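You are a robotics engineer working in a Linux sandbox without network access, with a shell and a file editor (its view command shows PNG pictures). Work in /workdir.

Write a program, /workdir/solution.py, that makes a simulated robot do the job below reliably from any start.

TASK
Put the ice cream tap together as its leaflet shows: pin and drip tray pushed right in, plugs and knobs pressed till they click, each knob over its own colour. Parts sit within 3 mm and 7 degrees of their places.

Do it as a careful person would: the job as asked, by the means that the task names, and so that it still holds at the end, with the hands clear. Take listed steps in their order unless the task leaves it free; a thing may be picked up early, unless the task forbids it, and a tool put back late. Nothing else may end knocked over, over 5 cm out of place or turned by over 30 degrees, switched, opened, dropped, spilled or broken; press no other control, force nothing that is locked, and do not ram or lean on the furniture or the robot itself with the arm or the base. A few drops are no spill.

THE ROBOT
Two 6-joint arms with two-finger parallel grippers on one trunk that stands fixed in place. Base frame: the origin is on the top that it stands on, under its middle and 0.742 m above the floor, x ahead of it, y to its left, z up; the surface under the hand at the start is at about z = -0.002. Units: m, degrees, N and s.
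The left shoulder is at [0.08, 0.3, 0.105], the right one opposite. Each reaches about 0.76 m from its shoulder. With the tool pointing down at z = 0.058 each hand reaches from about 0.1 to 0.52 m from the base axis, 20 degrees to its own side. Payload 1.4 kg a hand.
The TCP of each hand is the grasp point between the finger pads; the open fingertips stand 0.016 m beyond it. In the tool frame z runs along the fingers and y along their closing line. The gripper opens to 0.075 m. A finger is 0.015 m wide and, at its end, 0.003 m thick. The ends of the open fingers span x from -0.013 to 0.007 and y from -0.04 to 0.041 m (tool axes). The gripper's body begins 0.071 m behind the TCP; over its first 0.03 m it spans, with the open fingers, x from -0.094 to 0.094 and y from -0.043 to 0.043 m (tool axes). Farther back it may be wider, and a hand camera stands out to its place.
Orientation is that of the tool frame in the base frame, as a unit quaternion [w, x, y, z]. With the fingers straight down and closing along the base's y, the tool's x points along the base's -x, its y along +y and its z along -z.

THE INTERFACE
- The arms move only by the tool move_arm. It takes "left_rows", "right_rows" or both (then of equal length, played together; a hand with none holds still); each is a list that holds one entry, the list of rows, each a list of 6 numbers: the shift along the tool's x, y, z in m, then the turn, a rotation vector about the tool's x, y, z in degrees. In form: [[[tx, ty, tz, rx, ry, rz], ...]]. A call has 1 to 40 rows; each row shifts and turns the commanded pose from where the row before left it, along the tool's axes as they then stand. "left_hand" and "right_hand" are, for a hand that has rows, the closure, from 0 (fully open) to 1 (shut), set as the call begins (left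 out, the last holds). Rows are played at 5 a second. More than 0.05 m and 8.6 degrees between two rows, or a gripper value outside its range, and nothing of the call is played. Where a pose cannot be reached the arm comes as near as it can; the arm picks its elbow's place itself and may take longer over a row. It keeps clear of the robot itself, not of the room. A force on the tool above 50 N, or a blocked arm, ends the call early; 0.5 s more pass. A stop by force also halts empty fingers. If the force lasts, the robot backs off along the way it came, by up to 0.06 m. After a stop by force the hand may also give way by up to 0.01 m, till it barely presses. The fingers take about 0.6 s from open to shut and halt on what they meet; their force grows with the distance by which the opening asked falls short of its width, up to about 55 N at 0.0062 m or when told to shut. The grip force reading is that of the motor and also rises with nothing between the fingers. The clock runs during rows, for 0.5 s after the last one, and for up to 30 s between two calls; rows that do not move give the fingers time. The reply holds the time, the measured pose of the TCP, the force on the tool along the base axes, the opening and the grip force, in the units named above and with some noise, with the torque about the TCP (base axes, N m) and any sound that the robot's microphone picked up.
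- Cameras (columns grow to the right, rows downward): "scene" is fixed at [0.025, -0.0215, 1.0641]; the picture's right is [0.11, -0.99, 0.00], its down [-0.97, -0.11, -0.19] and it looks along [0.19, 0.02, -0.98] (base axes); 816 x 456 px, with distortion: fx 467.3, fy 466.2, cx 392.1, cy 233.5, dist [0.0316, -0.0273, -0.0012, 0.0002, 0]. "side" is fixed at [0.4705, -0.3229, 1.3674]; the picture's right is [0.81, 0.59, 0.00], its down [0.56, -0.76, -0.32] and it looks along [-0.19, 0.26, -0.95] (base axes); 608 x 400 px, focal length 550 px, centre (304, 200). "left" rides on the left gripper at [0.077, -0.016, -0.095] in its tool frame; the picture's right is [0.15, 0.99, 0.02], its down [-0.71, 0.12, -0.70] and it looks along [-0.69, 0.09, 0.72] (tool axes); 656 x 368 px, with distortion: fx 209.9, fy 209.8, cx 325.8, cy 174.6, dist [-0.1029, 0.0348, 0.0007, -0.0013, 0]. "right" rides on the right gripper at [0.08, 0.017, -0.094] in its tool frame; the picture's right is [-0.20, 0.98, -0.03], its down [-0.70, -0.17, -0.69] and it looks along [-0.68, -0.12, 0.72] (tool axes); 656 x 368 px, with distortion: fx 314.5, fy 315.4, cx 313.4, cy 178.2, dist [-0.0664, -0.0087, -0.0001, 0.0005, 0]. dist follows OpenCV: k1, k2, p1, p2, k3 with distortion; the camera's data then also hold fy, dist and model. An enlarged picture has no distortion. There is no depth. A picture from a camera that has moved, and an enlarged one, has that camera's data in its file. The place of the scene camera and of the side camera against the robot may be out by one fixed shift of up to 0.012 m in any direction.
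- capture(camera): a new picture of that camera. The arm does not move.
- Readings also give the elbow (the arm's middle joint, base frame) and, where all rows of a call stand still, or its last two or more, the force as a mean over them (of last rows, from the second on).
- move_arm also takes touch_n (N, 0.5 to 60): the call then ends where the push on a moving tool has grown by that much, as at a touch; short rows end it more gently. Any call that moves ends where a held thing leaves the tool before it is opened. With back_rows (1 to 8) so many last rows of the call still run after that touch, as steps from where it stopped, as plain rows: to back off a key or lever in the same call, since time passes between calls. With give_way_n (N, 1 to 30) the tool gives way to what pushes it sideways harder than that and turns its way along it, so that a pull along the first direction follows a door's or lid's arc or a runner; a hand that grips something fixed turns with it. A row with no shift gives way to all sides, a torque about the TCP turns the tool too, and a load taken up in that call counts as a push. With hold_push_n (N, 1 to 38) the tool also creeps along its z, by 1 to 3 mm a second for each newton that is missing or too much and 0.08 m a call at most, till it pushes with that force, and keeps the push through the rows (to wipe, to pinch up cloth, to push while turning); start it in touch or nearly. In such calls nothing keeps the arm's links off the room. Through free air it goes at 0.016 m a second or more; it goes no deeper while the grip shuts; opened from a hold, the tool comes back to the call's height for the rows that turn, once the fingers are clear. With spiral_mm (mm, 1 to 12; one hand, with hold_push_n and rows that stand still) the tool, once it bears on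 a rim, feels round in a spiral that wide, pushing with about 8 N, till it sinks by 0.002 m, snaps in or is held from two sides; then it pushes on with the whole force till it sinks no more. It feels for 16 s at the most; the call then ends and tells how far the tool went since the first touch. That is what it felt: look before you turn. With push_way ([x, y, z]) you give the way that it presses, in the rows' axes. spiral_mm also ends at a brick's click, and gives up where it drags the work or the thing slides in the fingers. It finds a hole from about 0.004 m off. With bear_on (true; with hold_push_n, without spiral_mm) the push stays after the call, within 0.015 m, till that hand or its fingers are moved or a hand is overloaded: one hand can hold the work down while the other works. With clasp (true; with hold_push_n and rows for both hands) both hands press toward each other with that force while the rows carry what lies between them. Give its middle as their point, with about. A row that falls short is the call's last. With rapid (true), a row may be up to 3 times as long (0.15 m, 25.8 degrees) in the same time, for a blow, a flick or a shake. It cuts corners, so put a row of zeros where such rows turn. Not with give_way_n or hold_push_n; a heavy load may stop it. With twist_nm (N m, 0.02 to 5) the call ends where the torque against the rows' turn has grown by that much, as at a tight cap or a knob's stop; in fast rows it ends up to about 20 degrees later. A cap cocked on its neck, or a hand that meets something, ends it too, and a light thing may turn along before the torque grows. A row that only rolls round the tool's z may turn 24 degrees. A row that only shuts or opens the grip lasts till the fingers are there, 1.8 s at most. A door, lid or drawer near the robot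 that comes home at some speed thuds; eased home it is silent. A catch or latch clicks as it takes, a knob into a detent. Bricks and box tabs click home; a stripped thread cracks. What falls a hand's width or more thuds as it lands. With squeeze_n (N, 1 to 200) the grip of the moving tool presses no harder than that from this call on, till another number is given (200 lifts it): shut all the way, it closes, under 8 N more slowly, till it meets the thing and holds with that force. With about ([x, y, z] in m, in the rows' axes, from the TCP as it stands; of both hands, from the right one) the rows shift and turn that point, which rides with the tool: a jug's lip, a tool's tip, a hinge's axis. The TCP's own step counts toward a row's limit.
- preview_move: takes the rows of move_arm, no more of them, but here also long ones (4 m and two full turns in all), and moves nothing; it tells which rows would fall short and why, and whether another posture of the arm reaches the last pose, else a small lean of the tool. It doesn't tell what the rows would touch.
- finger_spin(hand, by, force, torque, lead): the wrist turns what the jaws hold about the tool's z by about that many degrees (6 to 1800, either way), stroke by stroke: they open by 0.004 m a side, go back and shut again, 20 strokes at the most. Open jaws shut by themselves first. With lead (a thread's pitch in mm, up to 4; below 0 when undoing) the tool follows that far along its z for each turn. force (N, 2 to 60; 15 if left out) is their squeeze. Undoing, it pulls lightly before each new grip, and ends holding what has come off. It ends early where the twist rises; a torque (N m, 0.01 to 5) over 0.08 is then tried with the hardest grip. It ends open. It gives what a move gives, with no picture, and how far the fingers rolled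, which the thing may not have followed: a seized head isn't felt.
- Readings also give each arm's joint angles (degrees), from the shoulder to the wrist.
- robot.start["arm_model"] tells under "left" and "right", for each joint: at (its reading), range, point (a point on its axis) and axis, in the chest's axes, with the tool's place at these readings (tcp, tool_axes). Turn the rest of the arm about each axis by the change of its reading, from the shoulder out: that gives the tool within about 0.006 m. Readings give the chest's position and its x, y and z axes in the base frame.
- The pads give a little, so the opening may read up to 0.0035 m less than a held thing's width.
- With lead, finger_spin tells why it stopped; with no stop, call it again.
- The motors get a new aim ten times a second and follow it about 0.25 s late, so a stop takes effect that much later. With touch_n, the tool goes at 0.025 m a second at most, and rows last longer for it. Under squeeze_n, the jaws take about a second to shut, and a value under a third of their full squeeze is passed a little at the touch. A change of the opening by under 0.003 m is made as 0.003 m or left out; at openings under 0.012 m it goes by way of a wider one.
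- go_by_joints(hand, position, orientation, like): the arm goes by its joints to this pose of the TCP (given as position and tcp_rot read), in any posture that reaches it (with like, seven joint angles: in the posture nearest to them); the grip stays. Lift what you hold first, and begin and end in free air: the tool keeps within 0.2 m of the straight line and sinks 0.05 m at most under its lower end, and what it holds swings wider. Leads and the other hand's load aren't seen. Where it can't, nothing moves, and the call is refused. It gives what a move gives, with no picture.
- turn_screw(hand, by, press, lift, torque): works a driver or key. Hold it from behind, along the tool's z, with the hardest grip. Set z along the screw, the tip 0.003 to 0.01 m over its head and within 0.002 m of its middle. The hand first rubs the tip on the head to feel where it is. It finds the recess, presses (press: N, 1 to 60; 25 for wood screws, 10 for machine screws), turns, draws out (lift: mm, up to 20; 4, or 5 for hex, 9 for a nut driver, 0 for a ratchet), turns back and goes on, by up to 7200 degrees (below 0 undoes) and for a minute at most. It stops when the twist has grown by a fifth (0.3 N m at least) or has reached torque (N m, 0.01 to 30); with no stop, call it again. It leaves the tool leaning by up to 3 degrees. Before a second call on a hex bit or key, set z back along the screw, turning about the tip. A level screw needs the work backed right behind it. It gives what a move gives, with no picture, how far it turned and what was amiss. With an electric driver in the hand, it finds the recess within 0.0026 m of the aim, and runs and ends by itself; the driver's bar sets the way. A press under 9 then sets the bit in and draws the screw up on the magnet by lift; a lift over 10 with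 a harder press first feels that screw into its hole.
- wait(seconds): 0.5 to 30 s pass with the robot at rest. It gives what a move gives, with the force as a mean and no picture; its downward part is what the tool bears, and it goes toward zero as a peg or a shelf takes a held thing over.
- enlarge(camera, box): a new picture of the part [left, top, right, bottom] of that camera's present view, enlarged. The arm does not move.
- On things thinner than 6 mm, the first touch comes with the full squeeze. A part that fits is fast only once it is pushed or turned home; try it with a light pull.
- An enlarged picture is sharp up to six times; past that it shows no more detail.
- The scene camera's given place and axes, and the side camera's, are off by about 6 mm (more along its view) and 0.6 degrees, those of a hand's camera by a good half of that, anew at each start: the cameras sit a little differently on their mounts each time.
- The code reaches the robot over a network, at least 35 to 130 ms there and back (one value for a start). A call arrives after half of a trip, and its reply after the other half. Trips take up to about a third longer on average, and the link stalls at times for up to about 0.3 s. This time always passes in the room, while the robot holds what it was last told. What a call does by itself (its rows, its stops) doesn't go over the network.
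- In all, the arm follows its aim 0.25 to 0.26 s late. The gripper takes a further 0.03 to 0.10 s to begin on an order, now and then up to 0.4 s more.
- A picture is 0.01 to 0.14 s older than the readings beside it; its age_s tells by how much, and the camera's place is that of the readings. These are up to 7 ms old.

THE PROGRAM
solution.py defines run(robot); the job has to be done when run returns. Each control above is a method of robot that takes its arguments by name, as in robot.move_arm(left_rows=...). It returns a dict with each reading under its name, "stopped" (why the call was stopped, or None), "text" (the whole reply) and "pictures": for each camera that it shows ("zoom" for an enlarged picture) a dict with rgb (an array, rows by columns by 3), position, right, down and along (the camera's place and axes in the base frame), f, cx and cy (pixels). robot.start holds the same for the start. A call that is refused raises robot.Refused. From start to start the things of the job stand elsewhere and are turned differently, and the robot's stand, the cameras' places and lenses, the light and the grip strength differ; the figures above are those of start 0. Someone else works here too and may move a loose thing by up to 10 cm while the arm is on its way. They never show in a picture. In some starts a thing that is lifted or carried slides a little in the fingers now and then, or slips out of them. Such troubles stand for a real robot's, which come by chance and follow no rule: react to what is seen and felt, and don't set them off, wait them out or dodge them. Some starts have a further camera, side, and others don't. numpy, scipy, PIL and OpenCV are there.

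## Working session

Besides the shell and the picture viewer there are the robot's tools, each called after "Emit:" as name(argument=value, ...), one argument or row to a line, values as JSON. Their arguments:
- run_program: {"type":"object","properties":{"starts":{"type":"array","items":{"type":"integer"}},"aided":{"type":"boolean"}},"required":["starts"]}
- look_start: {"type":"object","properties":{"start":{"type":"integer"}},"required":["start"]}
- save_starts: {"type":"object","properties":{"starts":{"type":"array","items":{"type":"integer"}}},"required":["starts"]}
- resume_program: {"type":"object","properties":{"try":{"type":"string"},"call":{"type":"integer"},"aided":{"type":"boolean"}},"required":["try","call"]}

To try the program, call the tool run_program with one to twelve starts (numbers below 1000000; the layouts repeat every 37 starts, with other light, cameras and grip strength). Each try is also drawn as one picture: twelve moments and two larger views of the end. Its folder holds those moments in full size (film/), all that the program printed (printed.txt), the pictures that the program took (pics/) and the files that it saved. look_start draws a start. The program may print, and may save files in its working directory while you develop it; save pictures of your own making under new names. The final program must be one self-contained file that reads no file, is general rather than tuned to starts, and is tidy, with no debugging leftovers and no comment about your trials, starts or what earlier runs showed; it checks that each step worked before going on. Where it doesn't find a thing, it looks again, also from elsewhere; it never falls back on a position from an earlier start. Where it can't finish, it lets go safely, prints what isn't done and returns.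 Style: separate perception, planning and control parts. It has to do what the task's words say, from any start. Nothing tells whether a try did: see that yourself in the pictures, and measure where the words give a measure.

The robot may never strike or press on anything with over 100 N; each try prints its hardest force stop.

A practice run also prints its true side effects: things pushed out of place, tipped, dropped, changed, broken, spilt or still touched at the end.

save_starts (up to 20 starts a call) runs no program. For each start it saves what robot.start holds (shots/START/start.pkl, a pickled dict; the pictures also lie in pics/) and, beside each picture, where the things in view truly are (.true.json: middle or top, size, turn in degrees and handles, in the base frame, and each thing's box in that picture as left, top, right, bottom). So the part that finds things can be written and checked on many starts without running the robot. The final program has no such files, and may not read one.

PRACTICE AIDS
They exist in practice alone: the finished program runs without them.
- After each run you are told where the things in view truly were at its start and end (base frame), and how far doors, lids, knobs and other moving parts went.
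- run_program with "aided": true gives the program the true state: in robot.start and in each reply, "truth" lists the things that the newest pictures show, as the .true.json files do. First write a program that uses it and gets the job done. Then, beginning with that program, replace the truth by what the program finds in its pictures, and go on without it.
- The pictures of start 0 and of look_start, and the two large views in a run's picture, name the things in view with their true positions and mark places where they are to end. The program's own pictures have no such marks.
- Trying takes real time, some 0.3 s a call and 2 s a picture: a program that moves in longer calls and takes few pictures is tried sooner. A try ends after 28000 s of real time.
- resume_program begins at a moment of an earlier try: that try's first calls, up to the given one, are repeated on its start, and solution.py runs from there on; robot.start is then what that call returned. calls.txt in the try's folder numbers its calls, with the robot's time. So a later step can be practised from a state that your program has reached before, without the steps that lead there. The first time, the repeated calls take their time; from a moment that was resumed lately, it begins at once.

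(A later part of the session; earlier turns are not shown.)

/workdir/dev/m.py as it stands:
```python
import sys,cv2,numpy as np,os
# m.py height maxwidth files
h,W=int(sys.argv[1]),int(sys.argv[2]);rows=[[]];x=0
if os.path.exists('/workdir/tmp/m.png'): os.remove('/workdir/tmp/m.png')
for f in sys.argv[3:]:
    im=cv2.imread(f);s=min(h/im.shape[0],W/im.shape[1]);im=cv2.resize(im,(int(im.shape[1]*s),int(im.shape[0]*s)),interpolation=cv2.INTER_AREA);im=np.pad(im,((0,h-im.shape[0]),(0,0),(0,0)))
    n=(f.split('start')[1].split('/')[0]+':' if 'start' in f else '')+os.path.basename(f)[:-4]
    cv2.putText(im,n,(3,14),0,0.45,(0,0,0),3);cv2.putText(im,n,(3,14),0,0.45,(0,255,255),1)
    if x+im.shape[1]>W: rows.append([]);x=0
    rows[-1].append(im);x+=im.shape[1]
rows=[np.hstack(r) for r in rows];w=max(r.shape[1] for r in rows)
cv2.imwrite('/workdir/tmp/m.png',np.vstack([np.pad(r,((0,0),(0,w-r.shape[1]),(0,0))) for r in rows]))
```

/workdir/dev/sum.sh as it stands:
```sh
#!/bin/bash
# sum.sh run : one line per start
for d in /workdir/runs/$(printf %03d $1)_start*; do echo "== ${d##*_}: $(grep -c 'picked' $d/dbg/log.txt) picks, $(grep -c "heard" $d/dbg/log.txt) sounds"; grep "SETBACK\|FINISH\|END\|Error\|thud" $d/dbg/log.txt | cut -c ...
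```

```bash
cd /workdir && cat src/c_models.py src/i_control.py
```

```text
from b_shapes import *

# ======================================================================================
# The tap, its parts and the gripper, in millimetres at their usual size.
# The tap's frame: origin on the table under the middle bore, x to the back, y to the left.
# ======================================================================================

TOP, FRONT, PLATE = 114.6, -60.0, 8.0
ROWS = (55.0, 0.0, -55.0)
PLUG_X, HINGE_X, HINGE_Z = 40.0, -33.0, 9.8
LUG_INNER, LUG_OUTER, SHOULDER = 10.75, 19.65, 54.6
HOLES = np.array([(0, y, 13.25) for y in ROWS] + [(PLUG_X, y, 8.25) for y in ROWS[::2]])
BASE = corners((-92, -99.6, 0), (61.5, 99.6, PLATE))
STAND = [Box(BASE[0], BASE[-1], None, 1.2), Box((-7.3, -81, PLATE - 0.3), (56, 81, 53), None, 0.5)]
STAND += [Box((-55.8, y - 2.3, PLATE - 0.3), (-8, y + 2.3, 17.7), None, 0.8) for y in (-84.7, 84.7)]
FLAVOURS = ('vanilla', 'berry', 'cocoa')


def label(y, colour):
    return Patch((FRONT - 0.2, y, TOP - 24.5), (0, 0, 15), (0, 25, 0), colour)


def tap_shapes(flavours=(None,) * 3):
    shapes = [Box((FRONT, -90, TOP - 62.9), (58, 90, TOP), None, 3.4, creases=False)]
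    shapes += [Mouth((x, y, TOP), EZ, radius, 'black', 1.55, 1.7) for x, y, radius in HOLES]
    for y, flavour in zip(ROWS, flavours):
        shapes.append(label(y, flavour))
        for right, left in ((y - LUG_OUTER, y - LUG_INNER), (y + LUG_INNER, y + LUG_OUTER)):
            shapes.append(Box((-46, right, TOP - 0.25), (-20, left, TOP + 20.8), None, 0.8))
            shapes.append(Mouth((HINGE_X, right, TOP + HINGE_Z), -EY, 5, None))
    return shapes


def finger_shapes(side):
    """One finger; y counts from its pad. Each cut is z, the greatest and least x, the inner and outer y."""
    cuts = [(16, 7, -5.9, 0.02, 2.74), (12, 7.1, -9.55, 0.07, 3.38), (-12.15, 7.29, -29.2, 0.74, 7.74),
            (-42, 8.27, -61.6, 3.73, 19.5)]
    faces = [[(a, side * near, z), (a, side * far, z), (b, side * far, z), (b, side * near, z)]
             for z, a, b, near, far in cuts]
    return [Prism(faces[k], faces[k + 1], 'black', (k == 0, False)) for k in range(3)]


def octagon(radius, z):
    return ring((np.arange(8) + 0.5) * math.pi / 4) * radius + EZ * z


FINGERS = {side: finger_shapes(side) for side in (-1, 1)}
PALM = [Box((-100, -72, -95), (10, 72, -42), None)]
WRIST = [Box((-85, -40, -260), (-5, 40, -95), None), Box((-5, -38, -140), (105, 38, -85), None)]


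class Kind:
    """A kind of part. `middle` is the height of its bulk; `fold` is how often it looks the same in one
    turn about its z; `rests` are the turns (degrees about x, then y) in which it can lie on the table;
    `grips` are the points at which to pinch it, and `width` is its width there."""

    def __init__(self, name, shapes, middle, fold, rests, grips, width):
        self.name, self.shapes, self.fold = name, shapes, fold
        self.grips, self.width = np.array(grips, float), width
        self.colour = next((shape.colour for shape in shapes if shape.colour not in (None, 'shade')), None)
        self.skin = skin_of(shapes)
        outlines = np.concatenate([shape.edges(900 * level(k * math.pi / 3), 4)[0] for shape in shapes for k in range(3)])
        self.cover = outlines[np.unique(np.floor(outlines / 11), axis=0, return_index=True)[1]]
        self.middle = middle * EZ
        self.radius = float(np.linalg.norm(self.skin - self.middle, axis=1).max())
        self.rests = [rot_about(1, y * DEG) @ rot_about(0, x * DEG) for x, y in rests]
        self.turns = spin(np.arange(fold) * 2 * math.pi / fold)

    def resting(self, rest, place, yaw, scale):
        """Its pose when it lies with its middle over a place on the table."""
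        turn = rot_about(2, yaw) @ self.rests[rest]
        lift = -((self.skin - self.middle) @ self.rests[rest][2]).min()
        return pose(turn, place + (EZ * lift - turn @ self.middle) * scale * MM)

    def twin(self, scale):
        """The change of its pose that is hardest to see: a round part's ends swapped, any other turned half round."""
        return pose(rot_about(0, math.pi), EZ * self.skin[:, 2].max() * scale * MM) if self.fold == ROUND else spin(math.pi)

    def yaws(self, rest, step):
        """The turns on the table in which it looks different."""
        upright = abs(self.rests[rest][2, 2]) > 0.9
        return spaced(0, 2 * math.pi / (self.fold if upright else 1), step)


ROUND = 24
VALVE = Kind('valve', [Round([(0, 10.9), (1.8, 12.9), (56.4, 12.9), (56.4, 5.9), (69, 5.9), (69, 12.9), (84.9, 12.9),
                              (86.2, 11.6)], 'blue'), Stripe(10.4, 12.9), Stripe(40.4, 12.9)],
             43, ROUND, [(0, 0), (0, 90)], [(0, 0, 76)], 26)
PLUG = Kind('plug', [Round([(0, 7), (1, 7.9), (22.3, 7.9), (22.3, 10.8), (37.5, 10.8), (38.5, 9.8)], 'orange')],
            21, ROUND, [(0, 83), (0, 0), (0, 180)], [(0, 0, 30.5)], 21.6)
KNOBS = {flavour: Kind(flavour + ' knob', [Round([(0, 12.1), (0.4, 12.5), (30, 12.5), (34, 8.5)], flavour, True),
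                                           Mouth((0, 0, 0), -EZ, 5.7, None)],
                       17, ROUND, [(0, 90), (0, 0), (0, 180)], [(0, 0, 17)], 25)
         for flavour in FLAVOURS}
LEVER = Kind('lever', [Box((-12, -10, 0), (12, 10, 20), None, 1), Box((11, -5.7, 6.4), (26.5, 5.7, 13), None, 1),
                       Round([(20, 6), (SHOULDER, 6), (SHOULDER, 4.3), (62.5, 4.4), (64, 3.2)], None, True),
                       Mouth((0, 10, 10), EY, 3.35, 'shade'), Mouth((0, -10, 10), -EY, 3.35, 'shade', 1.6, 1.6)],
             12, 1, [(0, 0), (90, 0), (-90, 0), (0, -90)], [(0, 0, 42)], 12)
LEVER_BERTH = [Round([(25, 10), (68, 10)], None)]
PIN = Kind('pin', [Round([(0, 1.6), (6, 3), (149.5, 3)], None), Prism(octagon(9.9, 149.5), octagon(9.9, 174), 'black')],
           162, 8, [(0, 87.5)], [(0, 0, 162), (0, 0, 166)], 18.3)
TRAY = Kind('drip tray', [Box((-34, -80.3, 0), (34, 80.3, 20.5), 'black', 3.5, creases=False)],
            10, 2, [(0, 0)], [(-32.5, y, 14) for y in (0, -25, 25)], 3.2)
STOCK = {TRAY: 1, VALVE: 3, PLUG: 2, **dict.fromkeys(KNOBS.values(), 1), PIN: 1, LEVER: 3}


class Seat:
    """A part's place in the tap, and the way into it. Counted back from home, the part first meets the
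    tap at `entry`, stays in by itself from `caught` on, and is let go at `release`. `lead` is its end
    that goes in first; `tail` is where it is pushed. It is carried in `lift` above what it will lie on."""

    def __init__(self, kind, place, way, entry, caught, release, lead, tail, axes=None, clicks=False, lift=0.0):
        self.kind, self.place, self.way, self.axes, self.clicks = kind, np.array(place, float), way, axes, clicks
        self.entry, self.caught, self.release, self.lift = entry, caught, release, lift
        self.lead, self.tail = np.array(lead, float), np.array(tail, float)
        across = EX if way[1] else EY
        self.sideways = np.array([across, np.cross(way, across) * (kind.fold > 2)])
        self.part, self.done, self.clicked = None, False, False


def leaflet_steps(flavours):
    """The seats, step by step as the leaflet shows them."""
    return [[Seat(VALVE, (0, y, TOP - 52), -EZ, 52, 40, 0, (0, 0, 0), (0, 0, 86)) for y in ROWS],
            [Seat(PLUG, (PLUG_X, y, TOP - 22.3), -EZ, 22.3, 17, 7.5, (0, 0, 0), (0, 0, 38.5), clicks=True)
             for y in ROWS[::2]],
            [Seat(LEVER, (HINGE_X, y, TOP), EX, 25, 2.5, 0, (20, 0, 10), (-12, 0, 12), lift=0.7) for y in ROWS],
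            [Seat(PIN, (HINGE_X, 73.3, TOP + HINGE_Z), EY, 149.5, 12, 7, (0, 0, 0), (0, 0, 174), rot_about(0, math.pi / 2))],
            [Seat(KNOBS[flavour], (HINGE_X, y, TOP + 56.2), -EZ, 8, 4.5, 2, (0, 0, 0), (0, 0, 34), clicks=True)
             for y, flavour in zip(ROWS, flavours)],
            [Seat(TRAY, (-43, 0, PLATE), EX, 50, 46, 42, (34, 0, 10), (-34, 0, 11), lift=2.0)]]
from h_planning import *

# ======================================================================================
# Control: one arm
# ======================================================================================


class Setback(Exception):
    """A step did not work out; the bench has to be looked over before going on."""


class Slipped(Setback):
    """The held part lies so differently in the fingers that the way to its seat has to be planned afresh."""


class Driver:
    """Moves one arm. The arm trails the pose that it is told (its aim), so small moves are made by
    shifting the aim by what the readings still lack."""

    STIFFNESS = np.array([80.0, 80, 80, 10, 10, 10])
    SWIRL = np.vstack([(0.3, 0), (0.65, 0), ring(np.arange(19) * math.pi / 9)[:, :2], (0.5, 0), (0, 0)])
    BAND = np.array([[-0.3, -0.7, -0.4, -0.6, -0.3, -0.3], [0.3, 0.4, 0.6, 0.2, 0.3, 0.3]]) * DEG

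    def __init__(self, robot, world, arm):
        self.robot, self.world, self.arm = robot, world, arm
        self.aim, self.aim_known, self.band = arm.read, True, self.BAND.copy()
        self.clicks, self.leaning = 0, 0

    @property
    def aimed(self):
        return self.arm.kinematics.solve(self.aim)[0]

    @property
    def lag(self):
        return self.aimed - self.arm.q

    @property
    def strain(self):
        """How far the aim lies beyond the tool, apart from what the joints' friction explains."""
        return (self.aim - self.arm.kinematics.forward(self.arm.q + np.clip(self.lag, *self.band)))[:3, 3]

    def send(self, poses, width=None):
        """Plays these poses as rows, and one more that stands still."""
        hand, poses = self.arm.hand, list(poses) + [poses[-1]]
        for first in range(0, len(poses), 40):
            batch = poses[first:first + 40]
            rows = [(twist_between(a, b) / [1, 1, 1, DEG, DEG, DEG]).tolist() for a, b in zip([self.aim] + batch, batch)]
            options = {hand + '_rows': [rows]}
            if width is not None and first == 0:
                options[hand + '_hand'] = float(np.clip(1 - width / WIDE_OPEN, 0, 1))
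            self.aim = batch[-1]
            self.call(self.robot.move_arm, **options)

    def call(self, control, **options):
        try:
            reply = control(**options)
            self.world.note(reply)
            self.clicks += any(sound in str(reply.get('heard')) for sound in ('click', 'snap'))
            self.leaning = max(map(int, re.findall(r'leant on [^|\n]*?up to (\d+)', reply['text'])), default=0)
            self.aim_known &= not any('out of reach' in key for key in reply)
            trouble = reply['stopped']
        except self.robot.Refused as refusal:
            trouble = str(refusal)
        if trouble:
            self.aim, self.aim_known = self.arm.read, False
            raise Setback('the %s arm was stopped: %s' % (self.arm.hand, trouble))

    def renew_aim(self):
        """After a stop, or rows that fell short, the aim is only roughly known. In free air, this sets it afresh."""
        if not self.aim_known:
            x, y, z, w = Rotation.from_matrix(self.aim[:3, :3]).as_quat().tolist()
            with contextlib.suppress(Setback):
                self.call(self.robot.go_by_joints, hand=self.arm.hand, position=self.aim[:3, 3].tolist(),
                          orientation=[w, x, y, z], like=self.arm.angles)
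                self.aim_known, self.band = True, self.BAND.copy()
            log('renewed', self.aim_known, (self.lag / DEG).round(2))  # DEV

    def follow(self, postures, width=None):
        """Goes through these postures, slowly at both ends."""
        kinematics = self.arm.kinematics
        postures = np.clip(postures, kinematics.low + 0.3 * DEG, kinematics.high - 0.3 * DEG)
        poses = kinematics.forward(joint_path(np.vstack([self.aimed, postures]), 0.5 * DEG))
        steps = np.array([twist_between(a, b) for a, b in zip(poses, poses[1:])])
        rows = np.cumsum(np.maximum(np.linalg.norm(steps[:, :3], axis=1) / 0.042,
                                    np.linalg.norm(steps[:, 3:], axis=1) / (7.3 * DEG)))
        marks = [0.25]
        while marks[-1] < rows[-1]:
            marks.append(marks[-1] + min(1.0, 0.25 + 0.3 * min(marks[-1], rows[-1] - marks[-1])))
        self.send(poses[np.searchsorted(rows, marks, 'right')], width)

    def grip(self, width):
        self.send([self.aim] * 4, width)

    def nudge(self, tool, free=True):
        """Shifts the aim by what the joints lack to this pose of the tool. A joint stays put within a band
        of lags, so the lag skips most of that band where the joint is to turn back. Moves in `free` air
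        tell where the band's edges lie."""
        arm, start, lag, leaning = self.arm, self.arm.q, self.lag, self.leaning
        goal, room = arm.joints_for(tool)
        if room < -1.5 * DEG:
            raise Setback('the %s arm cannot reach there' % arm.hand)
        low, high = self.band.mean(0) + np.outer([-1, 1], np.maximum(np.ptp(self.band, axis=0) / 2 - 0.18 * DEG, 0))
        self.follow([goal + np.select([goal > start + 0.06 * DEG, goal < start - 0.06 * DEG],
                                      [np.maximum(lag, high), np.minimum(lag, low)], lag)])
        for side, moved in enumerate((arm.q < start - 0.25 * DEG, arm.q > start + 0.25 * DEG)):
            change = 0.3 * np.clip(self.lag - self.band[side], -DEG, DEG) * (moved & free)
            self.band[side] += change
            self.band[1 - side] += 0.3 * change
        if free and norm(self.strain) > 6 * MM: log('strain %.1f' % (norm(self.strain) / MM), arm.force)  # DEV
        if (free and norm(self.strain) > 15 * MM) or self.leaning > leaning + 2:
            self.relax()
            self.aim_known = False
            raise Setback('the %s arm meets something' % arm.hand)

    def settle(self, tool, tolerance, point=PINCH[:3, 3], way=np.zeros(3), tries=4):
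        """Nudges till a point that rides with the tool is where this pose has it. A miss along `way`
        counts little. Tells the miss."""
        for left in range(tries, -1, -1):
            miss = apply(self.arm.tool, point) - apply(tool, point)
            miss = norm(miss - 0.75 * way * (miss @ way))
            if miss < tolerance or not left:
                return miss
            self.nudge(tool)

    def glide(self, tool, step, free=True):
        """Goes straight to a pose, and corrects the way at each step."""
        start = self.arm.tool
        count = math.ceil(norm(tool[:3, 3] - start[:3, 3]) / step)
        for k in range(count):
            self.nudge(blend(start, tool, (k + 1) / count), free)

    def feed(self, tool, way, marks, most=10.0, sideways=None):
        """Goes on along a line through a pose, from mark to mark. Where the tool sticks, it feels about along
        the two directions `sideways`, if given. Where going on takes a push of more than `most`, or the tool
        stays far behind, it stops. Tells how far the tool got."""
        force, strain, reached, sway = self.arm.force, self.strain, 0.0, 0.0
        for before, mark in zip([0.0] + list(marks), marks):
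            if mark < min(reached, marks[-1]):
                continue
            was, goal = reached, min(mark, reached + max(1.5 * (mark - before), 3 * MM))
            for _ in range(2):
                self.nudge(shift(way * goal) @ tool, False)
                stuck = (self.arm.tool - tool)[:3, 3] @ way < min(goal - 2 * MM, was + 1.3 * MM)
                if not stuck or (self.strain - strain) @ way > 2.5 * MM:
                    break
            sway = min(max(sway + 3 * MM, 5 * MM), 11 * MM) * stuck
            if stuck and sideways is not None:
                self.send([shift(sway * offset @ sideways) @ self.aim for offset in self.SWIRL])
            reached = (self.arm.tool - tool)[:3, 3] @ way
            push, behind = (force - self.arm.force) @ way, (self.strain - strain) @ way
            log('  feed %.1f reached %.1f push %.1f behind %.1f' % (mark / MM, reached / MM, push / 1, behind / MM), 'STIR' * bool(stuck and sideways is not None), (twist_between(shift(way * reached) @ tool, self.arm.tool) / [MM, MM, MM, DEG, DEG, DEG]).round(1))  # DEV
            if push > most or behind > 15 * MM:
                break
        return reached

    def bear(self, posture, force):
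        """Aims beyond a posture by as much as makes the fingertips push with that force."""
        wrench = np.append(force, np.cross(0.016 * self.arm.read[:3, 2], force))
        self.follow([posture + self.arm.kinematics.jacobian(self.arm.q).T @ wrench / self.STIFFNESS])

    def relax(self):
        """Takes the aim back to where the arm is, so that the hand presses on nothing."""
        self.follow([self.arm.q + self.band.mean(0)])

    def look(self, points=None, margin=0.0):
        """A picture of these points and a margin round them, or of the wide field ahead of the fingers."""
        lens = self.arm.lens
        size, centre = np.array(np.shape(lens['rgb'])[1::-1]), np.array([lens['cx'], lens['cy']])
        if points is None:
            half = min(size[0] / 2, 1.1 * lens['f']) * size / size[0]
            middle = centre - [0, 0.33 * lens['f']]
        else:
            local = apply(inverse(self.arm.tool @ self.arm.mount()), points)
            local = np.vstack([local + side * margin * (EX + EY) for side in (-1, 1)])
            flat = np.clip(local[:, :2] / np.maximum(local[:, 2:], 0.02), -1.2, 1.2)
            square = (flat ** 2).sum(1, keepdims=True)
            pixels = np.clip(centre + lens['f'] * flat * (1 + square * (lens['dist'][0] + square * lens['dist'][1])), 0, size)
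            half, middle = np.maximum(np.ptp(pixels, axis=0) / 2, 56), (pixels.min(0) + pixels.max(0)) / 2
        middle = np.clip(middle, half, size - half)
        picture = self.robot.enlarge(camera=self.arm.hand, box=[int(v) for v in (*(middle - half), *(middle + half))])
        return HandView(self.arm, picture['pictures']['zoom'], self.world.other(self.arm))
```

```bash
cd /workdir && dev/sum.sh 24; D=runs/024_start49/dbg; python3 dev/m.py 300 1500 $D/1078_held.jpg $D/1097_held.jpg $D/1107_held.jpg $D/1114_seated.jpg $D/1121_seated.jpg $D/1140_seated.jpg
```

```text
== start16: 15 picks, 5 sounds
[977 1425s] FINISH []
[977 1425s] END real 1761 cpu 194 pics 196
== start39: 15 picks, 5 sounds
[982 1415s] FINISH []
[982 1415s] END real 1707 cpu 164 pics 204
== start40: 23 picks, 6 sounds
[549 838s] !! move_arm {'stopped': 'stopped in row 19 (right hand): the held thing left the tool; the commanded pose is now the measured one', 'heard': 'thud', 'stopped i
[549 838s] SETBACK the left arm was stopped: stopped in row 19 (right hand): the held thing left the tool; the commanded pose is now the measured one
[717 1192s] SETBACK the lever cannot be brought to its seat
[1030 1710s] SETBACK the left arm cannot reach there
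[1421 2268s] FINISH []
[1421 2268s] END real 2496 cpu 382 pics 316
== start41: 15 picks, 5 sounds
[978 1458s] FINISH []
[978 1458s] END real 1724 cpu 171 pics 208
== start42: 16 picks, 5 sounds
[706 1062s] SETBACK the pin does not go home
[1076 1645s] FINISH []
[1076 1645s] END real 1996 cpu 240 pics 246
== start44: 18 picks, 5 sounds
[1045 1515s] FINISH []
[1045 1515s] END real 1790 cpu 185 pics 212
== start45: 15 picks, 5 sounds
[1003 1459s] FINISH []
[1003 1459s] END real 1793 cpu 179 pics 212
== start48: 15 picks, 5 sounds
[981 1540s] FINISH []
[981 1540s] END real 1920 cpu 197 pics 204
== start49: 17 picks, 5 sounds
[115 235s] SETBACK the fingers meet something over the valve
[921 1480s] SETBACK the vanilla knob keeps slipping in the fingers
[1140 1839s] SETBACK the drip tray is not seen in its seat
[1220 2050s] SETBACK a part is not in sight
[1296 2242s] SETBACK a part is not in sight
[1371 2432s] SETBACK a part is not in sight
[1375 2444s] FINISH ['drip tray']
[1375 2444s] END real 2511 cpu 338 pics 353
== start50: 16 picks, 5 sounds
[228 420s] SETBACK the plug is not where it was
[842 1356s] SETBACK the berry knob is not where it was
[1102 1752s] FINISH []
[1102 1752s] END real 2122 cpu 348 pics 258
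== start52: 17 picks, 5 sounds
[995 1401s] FINISH []
[995 1401s] END real 1691 cpu 167 pics 200
== start56: 18 picks, 5 sounds
[212 365s] SETBACK the valve does not go home
[684 1151s] SETBACK the right arm was stopped: stopped in row 4 (right hand): the held thing left the tool; the commanded pose is now the measured one
[1252 2006s] FINISH []
[1252 2006s] END real 2283 cpu 284 pics 281
```

View /workdir/tmp/m.png

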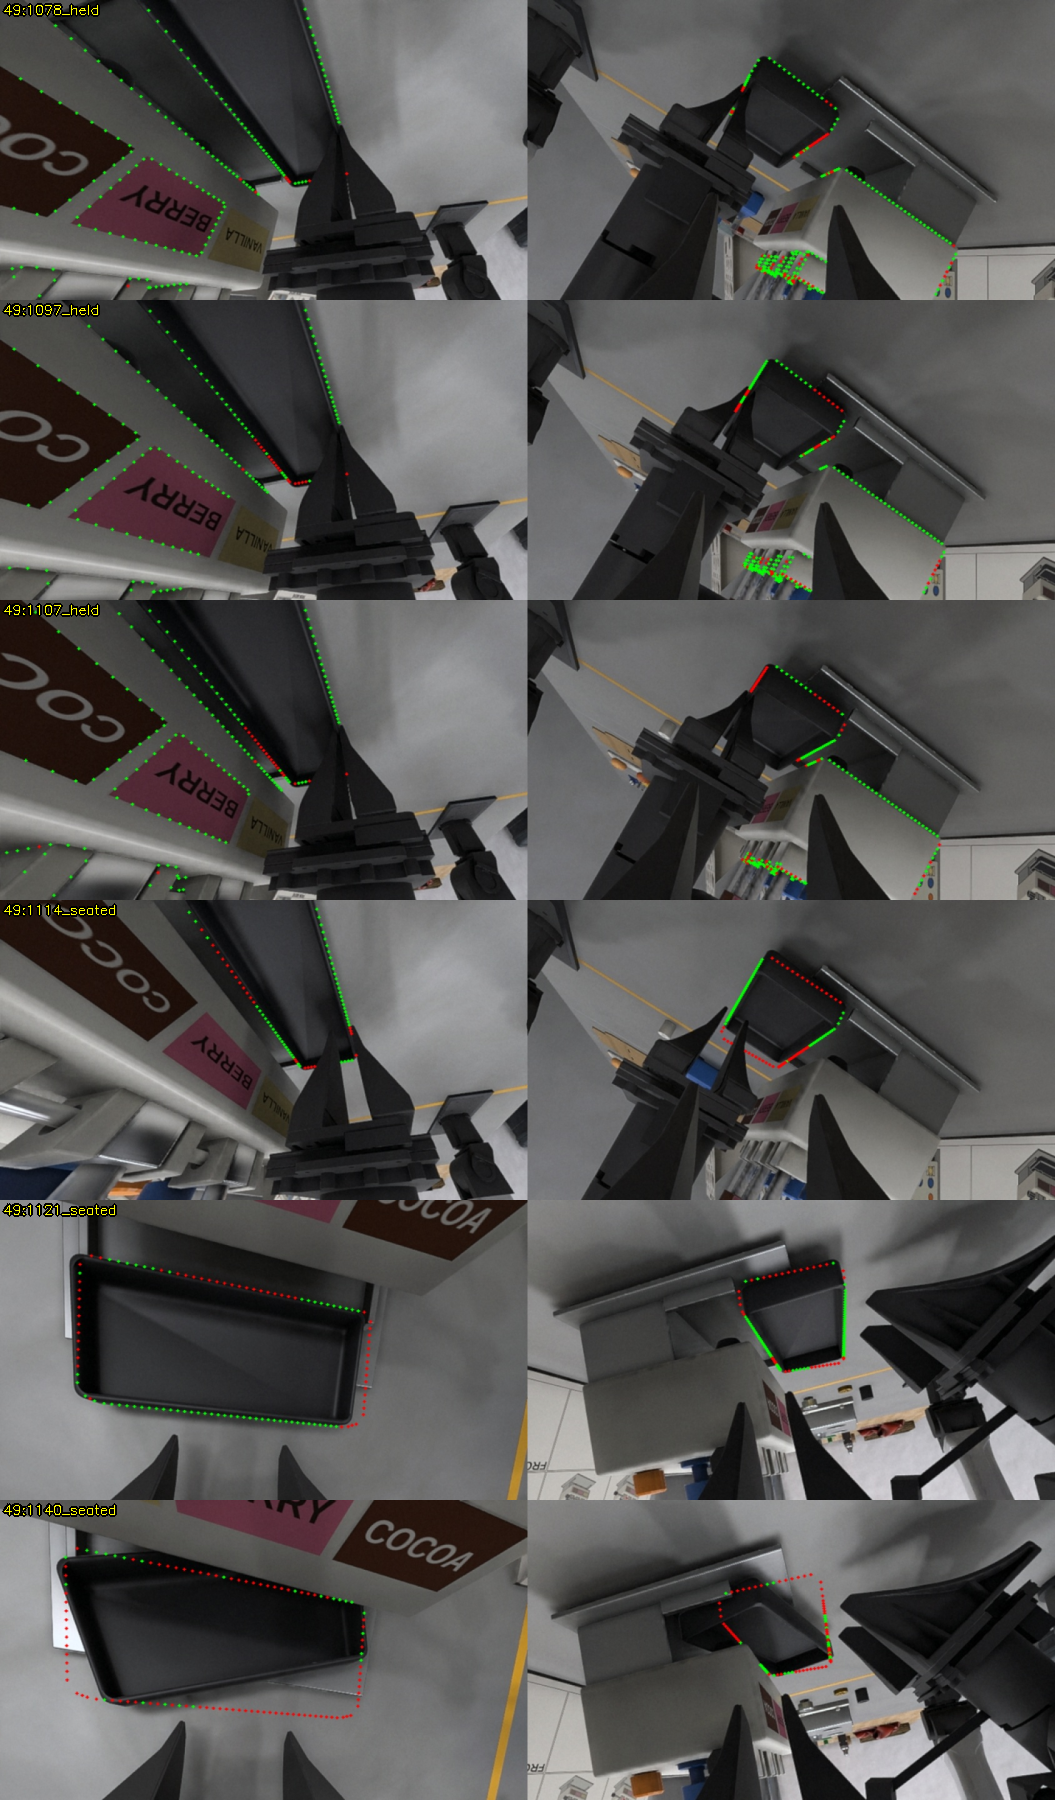

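```bash
cd /workdir && cat src/g_world.py
```

```text
from f_table import *

# ======================================================================================
# Perception: all that is known of the bench, and how new pictures change it
# ======================================================================================

PINCH = shift(10 * MM * EZ)
SURE = 0.52
FOOT = np.array([0.037, 0.1, 0.056])


def slip_between(before, after):
    """By how much a part has slid and turned at the pads between two of its poses in a hand."""
    slip = twist_between(inverse(before) @ PINCH, inverse(after) @ PINCH)
    return np.array([norm(slip[:3]), norm(slip[3:])])


def squared(in_hand):
    """A part's pose in the hand once the pads have turned its axis across their closing line, or along it."""
    axis = in_hand[:3, 2]
    return turned_about(in_hand, rot_between(axis, axis * (EY if abs(axis[1]) > 0.7 else 1 - EY)), PINCH[:3, 3])


def least_support(kind):
    """How well pictures must bear a part out for it to count as seen. Bare metal has edges all over."""
    return 0.4 if kind.colour is None else 0.27


class World:
    def __init__(self, start):
        self.arms = [Arm(hand, start) for hand in HANDS]
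        self.calibration = Calibration(self.arms)
        self.shapes, self.flavours, self.tap_known = tap_shapes(), None, False
        self.parts, self.overview, self.mishaps = [], None, []
        self.clutter, self.covered = np.zeros(MAP_SHAPE, np.float32), np.ones(MAP_SHAPE, bool)

    @property
    def table(self):
        return self.calibration.state[2]

    @property
    def scale(self):
        return self.calibration.scale

    def other(self, arm):
        return self.arms[arm is self.arms[0]]

    def on_tap(self, points):
        return apply(self.calibration.tap, np.asarray(points, float) * self.scale * MM)

    def way(self, seat):
        return self.calibration.tap[:3, :3] @ seat.way

    def seat_frame(self, seat, short=0.0):
        return self.calibration.tap @ pose(seat.axes, (seat.place - seat.way * short) * self.scale * MM)

    def offset(self, seat, part):
        """How far a part is short of its seat and beside the way in (mm), and by how much it is turned."""
        frame = inverse(self.calibration.tap) @ part.frame
        home = pose(seat.axes, seat.place)
        miss = apply(frame, seat.lead * self.scale * MM) / (self.scale * MM) - apply(home, seat.lead)
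        axis = 2 if part.kind.fold > 2 else 0
        turned = angle_between(frame[:3, axis], home[:3, axis])
        return -miss @ seat.way, norm(np.cross(miss, seat.way)), max(turned, angle_between(frame[:3, 2], home[:3, 2]))

    def loose(self, kind):
        return [part for part in self.parts if part.kind is kind and part.seat is None and part.in_hand is None]

    def tap_node(self, traced=False):
        return Node(self.calibration.tap, shapes=self.shapes, scale=self.scale, traced=traced)

    def part_nodes(self, without=None):
        return [part.node(self.scale) for part in self.parts if part is not without]

    def blockers(self, without=None):
        return [self.tap_node()] + self.part_nodes(without)

    def note(self, reply):
        for arm in self.arms:
            before = arm.q
            arm.note(reply)
            self.calibration.travelled(arm, norm(arm.q - before))
            if arm.held:
                arm.held.frame = arm.tool @ arm.held.in_hand

    def heights(self, without=None):
        """The height of everything over the table, but for one part and for what the hands hold."""
        heights = self.clutter.copy()
        heights[footprint(ring(np.arange(12) * math.pi / 6) * 0.06)] = 0.03
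        heights[footprint(self.on_tap(BASE))] = PLATE * MM * self.tap_known
        nodes = [self.tap_node()] * self.tap_known
        parts = [part for part in self.parts if part is not without and part.in_hand is None]
        nodes += [part.node(self.scale) for part in parts]
        if not any(part.kind is PIN and part.seat for part in self.parts):
            nodes += [Node(part.frame, shapes=LEVER_BERTH, scale=self.scale) for part in parts if part.kind is LEVER and part.seat]
        for node in nodes:
            centre, radius = ball_around(tuple(node.shapes))
            centre = apply(node.frame, centre * self.scale * MM)
            cells = np.argwhere(footprint(centre + corners((-1, -1, 0), (1, 1, 0)) * radius * self.scale * MM))
            eye = centre * [1, 1, 0] + EZ * (self.table + 20)
            tops = 20 * (1 - first_hit([node], eye, place_of(cells, self.table) - eye))
            np.maximum.at(heights, tuple(cells.T), tops)
        return heights

    # The tap and the arms

    def learn_cameras(self, views):
        for arm in self.arms:
            own = [view for view in views if view.arm is arm]
            arm.white = colour_cast(own)
            for view in own:
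                view.rgb /= arm.white.astype(np.float32)
            self.calibration.set_bracket(arm, find_bracket(arm, own))

    def sight_tap(self, view, frame, play, blockers=()):
        """How well a view bears out the tap near this pose, and the sighting. Valves and plugs that are
        home count as marks of the tap."""
        view.anchor(play)
        nodes, move = [Node(frame, shapes=self.shapes, scale=self.scale), *blockers], frame @ inverse(self.calibration.tap)
        for part in self.parts:
            if part.kind in (VALVE, PLUG) and part.seat and part.seat.done:
                spread = np.array([0.25, 0.25, 0.5, 0, 0, 0]) * MM
                nodes.append(Node(move @ self.seat_frame(part.seat), spread, part.kind.shapes, self.scale))
            else:
                nodes.append(Part(part.kind, move @ part.frame if part.seat else part.frame).node(self.scale))
        fit([view], nodes, min(play, 5 * MM), 0.3 * MM)
        points = sum(node.points for node in nodes)
        support = sum(node.support * node.points for node in nodes) / points if points > 50 else 0.0
        if points > 50: log('  tap', view.arm.hand, round(support, 2), points, (self.calibration.miss(self.calibration.state, view.sighting(nodes[0])) / [MM, MM, MM, DEG, DEG, DEG]).round(1))  # DEV
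        return support, view.sighting(nodes[0])

    def seek_tap(self, view, rough):
        """The sighting of the tap in a view from a camera that may be tilted by several degrees, or None."""
        top, best = apply(rough, TOP * self.scale * MM * EZ), (SURE, None)
        for tilt in [0 * EZ, *(4 * DEG * ring(np.arange(6) * math.pi / 3)), *(8 * DEG * ring(np.arange(10) * math.pi / 5))]:
            found = self.sight_tap(view, turned_about(rough, rot(tilt), top), 20 * MM)
            best = max(best, found, key=lambda option: option[0])
            if best[0] > SURE + 0.1:
                break
        return best[1]

    def absorb(self, sightings, rounds=2):
        """Refines the calibration; the parts in the tap go with the tap."""
        before = self.calibration.tap
        self.calibration.absorb(sightings, rounds)
        self.carry_with_tap(before)

    def carry_with_tap(self, before):
        for part in self.parts:
            if part.seat:
                part.frame = self.calibration.tap @ inverse(before) @ part.frame

    def match_tap(self, view):
        """The tap's rough pose from its edges in one view, sought around where it stood. It may be None."""
        tap, best = self.calibration.tap, (0.3, None)
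        for x, y in itertools.product((-0.07, 0, 0.07), repeat=2):
            middle = self.on_tap((0, 0, TOP - 10)) + [x, y, 0]
            if not view.shows(view.project(middle), 20):
                continue
            matcher = Matcher(view, middle, 0.05, 0.16, 3 * MM)
            for turn in np.arange(-35, 36, 7) * DEG:
                node = Node(shift([x, y, 0]) @ tap @ spin(turn), shapes=self.shapes, scale=self.scale)
                score, move = matcher.best(node)
                if score > best[0]:
                    best = score, shift(view.on_level(view.project(middle + move), middle[2]) - middle) @ node.frame
        return best[1]

    def find_tap(self, views, moved=True):
        """Finds the tap wherever it stands. Tells whether it was seen."""
        sightings, frame = [], None
        for view in views:
            view.anchor()
            rough = None if self.overview else spot_tap(view, self.table, self.scale)
            if rough is None and self.tap_known:
                rough = frame if self.overview and len(sightings) > 1 else self.match_tap(view)
            found = None if rough is None else self.seek_tap(view, rough)
            if found:
                sightings, frame = sightings + [found], rough
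        if sightings and moved:
            before = self.calibration.tap
            self.calibration.state[[0, 1, 3]] = *frame[:2, 3], heading(frame[:3, 0])
            self.calibration.loosen_tap(0.05)
            self.carry_with_tap(before)
            self.tap_known = True
        self.absorb(sightings, 6)
        return bool(sightings)

    def track_tap(self, views, play, least, blockers=()):
        """Refines the calibration by the views that bear the tap out by `least`. Gives the arm of each."""
        found = [self.sight_tap(view, self.calibration.tap, play, blockers) for view in views]
        sightings = [sighting for support, sighting in found if support > least]
        if self.overview and sightings and min(map(self.calibration.slip, sightings)) > 2.5 * MM:
            self.calibration.loosen_tap(0.01)
        self.absorb(sightings, 2 + 2 * (len(views) > 2))
        for view in views:
            view.anchor()
        return [sighting[0] for sighting in sightings]

    def read_labels(self, views):
        """The flavours of the three labels from left to right, or None where the views leave it open."""
        likes, blockers = np.zeros((3, 3)), self.blockers()
        spots = np.array([(FRONT - 1, y, TOP - 24.3 + z) for y in range(-20, 21, 4) for z in (-11, -8, 8, 11)])
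        for view, (row, y) in itertools.product(views, enumerate(ROWS)):
            points, eye = self.on_tap(spots + EY * y), view.camera.frame[:3, 3]
            pixels = view.project(points)
            shown = view.shows(pixels) & (first_hit(blockers + view.gripper, eye, points - eye) > 1)
            if unit(points[0] - eye) @ self.calibration.tap[:3, 0] > 0.25:
                likes[row] += [np.mean(likeness(sample(view.rgb, pixels), flavour) * shown) for flavour in FLAVOURS]
        rated = sorted((likes[range(3), order].sum(), order) for order in itertools.permutations(range(3)))
        if rated[-1][0] > 1.3 * rated[-2][0] + 0.3:
            self.flavours = [FLAVOURS[k] for k in rated[-1][1]]
            self.shapes = tap_shapes(self.flavours)
        return self.flavours

    # The table

    def take_stock(self, views):
        """Starts afresh with the loose parts that a round of views shows. Gives those known before."""
        untouched, former = self.overview is None, [part for part in self.parts if not part.seat]
        self.overview = Overview(views, self.tap_node(), self.table, [] if untouched else self.overview.boards)
        self.parts = [part for part in self.parts if part.seat]
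        for kind in STOCK:
            wanted = self.missing(kind)
            if wanted:
                rests = [0] if kind is LEVER and untouched else range(len(kind.rests))
                self.parts += find_parts(self.overview, kind, wanted, self.scale, self.explained(3 * MM), rests)[:wanted]
        self.draw_map()
        return former

    def missing(self, kind):
        return STOCK[kind] - sum(part.kind is kind for part in self.parts)

    def explained(self, margin):
        mask = footprint(self.on_tap(BASE), margin)
        for arm in self.arms:
            mask |= footprint(arm.kinematics.base + corners(-FOOT, FOOT), margin)
        for part in self.parts:
            mask |= footprint(part.skin(self.scale), margin)
        return mask

    def draw_map(self):
        self.clutter, self.covered = self.overview.heights(self.explained(13 * MM))
        for arm in self.arms:
            foot = footprint(arm.kinematics.base + ring(np.arange(12) * math.pi / 6) * [0.08, 0.14, 0])
            self.clutter[foot] = np.minimum(self.clutter[foot], 0.02)

    def recognise(self, kind, views, place, radius, expected=None):
        """The part of this kind that close views show near a place on the table, or None."""
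        blockers = self.blockers(expected)
        part = match_part(kind, views, np.array([*place[:2], self.table]), radius, self.scale, blockers,
                          range(len(kind.rests)))
        if expected:
            same = refine_part(expected, views, self.scale, blockers, 5 * MM)
            part = same if same.evidence > part.evidence - (12 if expected.support > 0.6 else 3) else part
        log('recognise', kind.name, round(part.support, 2), round(part.frame[2, 2], 1), part.middle(self.scale), expected and (round(same.support, 2), (twist_between(expected.frame, part.frame) / [MM, MM, MM, DEG, DEG, DEG]).round(1)))  # DEV
        show('rec', views, [part.node(self.scale, [])] + blockers)  # DEV
        return part if part.support > 0.4 else None

    # Parts in a hand and in the tap

    def drop(self, arm):
        """Takes the part that has left a hand to lie on the table below it."""
        part, arm.held = arm.held, None
        part.frame, part.in_hand = shift(EZ * (self.table - part.skin(self.scale)[:, 2].min())) @ part.frame, None

    def likely_slips(self, views):
        """The few slides and turns between the pads that best explain views of a held part."""
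        part, tool = views[0].arm.held, views[0].tool
        slides = np.array([(x, 0, z) for x in np.arange(-24, 25, 1.5) for z in np.arange(-24, 25, 1.5)]) * MM
        tilts = np.arange(-90, 91, 5) * DEG
        matchers = [Matcher(view, part.middle(self.scale), 0.03, part.kind.radius * MM, MM) for view in views]
        matchers[0].hide(views[0].gripper[:3])
        scores = -0.1 * np.abs(tilts)[:, None] - 3 * np.linalg.norm(slides, axis=1)
        for row, tilt in zip(scores, tilts):
            frame = tool.frame @ PINCH @ pose(rot_about(1, tilt)) @ inverse(PINCH) @ part.in_hand
            node = Node(frame, shapes=part.kind.shapes, scale=self.scale)
            row += sum(matcher.rate(node, self.blockers(part), slides @ tool.frame[:3, :3].T) for matcher in matchers)
        peaks = np.argwhere(scores == ndimage.maximum_filter(scores.reshape(len(tilts), 33, 33), 5).reshape(scores.shape))
        return [pose(rot_about(1, tilts[i]), slides[j]) for i, j in peaks[np.argsort(-scores[tuple(peaks.T)])[:5]]]

    def fit_held(self, views, in_hand, slack, reach, slip=np.eye(4)):
        """The held part's node, fitted from this pose in the hand after a slip."""
        part = views[0].arm.held
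        for view in views:
            view.anchor(0.5 * MM * (len(views) > 1))
        spread = np.array([4 * MM, 0.7 * MM, 4 * MM, 2 * DEG, 8 * DEG, 2 * DEG]) * (0.4 if part.kind is TRAY else 1)
        grip = Node(PINCH @ slip, spread * slack, parent=views[0].tool)
        roll = [0, 0, 0, 0, 0, 10 * DEG * slack * (part.kind is LEVER)]
        held = Node(inverse(PINCH) @ in_hand, roll, part.kind.shapes, self.scale, parent=grip)
        held.shaded = True
        fit(views, [held, self.tap_node(len(views) > 1)] + self.part_nodes(part), reach)
        return held

    def watch_held(self, views, slack):
        """Refines how the part lies in the hand that took the first view. `slack` (1 at most) is how
        unsure that is. Tells whether the views show the part, unless it is hidden in them."""
        arm = views[0].arm
        part, back = arm.held, inverse(arm.tool_at(views[0].q))
        fits = [self.fit_held(views, part.in_hand, slack, (3 + 4 * slack) * MM), self.fit_held(views, part.in_hand, 1, 10 * MM)]
        if fits[0].points < 12:
            return True
        if fits[0].support < 0.6:
            fits += [self.fit_held(views, part.in_hand, 1, 3 * MM, slip) for slip in self.likely_slips(views)]
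        doubt = 1.5 if part.kind is TRAY else 0.4
        best = max(fits, key=lambda node: node.evidence + 4 * (node is fits[0])
                   - doubt * (slip_between(part.in_hand, back @ node.frame) / [MM, DEG]).sum())
        if slack == 1 and len(views) > 1 and part.kind.fold in (1, ROUND):
            twin = self.fit_held(views, back @ best.frame @ part.kind.twin(self.scale), 1, 5 * MM)
            log('twin', part.kind.name, round(best.evidence), round(twin.evidence))  # DEV
            best = twin if twin.evidence > best.evidence + 25 else best
        log('held', round(best.support, 2), best.points, (twist_between(inverse(PINCH), inverse(PINCH) @ inverse(arm.tool_at(views[0].q)) @ best.frame @ inverse(part.in_hand)) / [MM, MM, MM, DEG, DEG, DEG]).round(1), np.round([n.evidence for n in fits]))  # DEV
        show('held', views, [best, self.tap_node(len(views) > 1)] + self.part_nodes(part))  # DEV
        seen = best.support > least_support(part.kind)
        if seen:
            part.in_hand = back @ best.frame
            part.frame = arm.tool @ part.in_hand
        return seen

    def watch_seated(self, seat, views):
        """Refines where a part sits that was put in its seat. Tells whether the views show it."""
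        part, best = seat.part, None
        way, short = self.way(seat), self.offset(seat, seat.part)[0]
        home = min(self.seat_frame(seat) @ part.kind.turns, key=lambda frame: norm(frame - part.frame))
        guesses = [(home, 0.35)] + [(shift(way * advance * self.scale * MM) @ part.frame, 1.0)
                                    for advance in sorted(np.arange(short, -8 - 24 * (part.kind is LEVER), -5), key=abs)[:14]]
        blockers = self.blockers(part)
        for frame, play in guesses:
            spread = np.column_stack([np.diag([1.5 * MM] * 3 + [3 * DEG] * 3) * play, np.r_[way @ frame[:3, :3] * 0.01, 0, 0, 0]])
            node = Node(frame, spread, part.kind.shapes, self.scale)
            node.shaded = part.kind is TRAY
            fit(views, [node] + blockers, 4 * MM)
            if best is None or node.support > best.support + 0.01:
                best = node
        seen = best.support > least_support(part.kind)
        if seen:
            part.frame = best.frame
        log('seated', round(best.support, 2), best.points, np.array(self.offset(seat, part)) / [1, 1, DEG])  # DEV
        show('seated', views, [best] + blockers)  # DEV
        return seen
```

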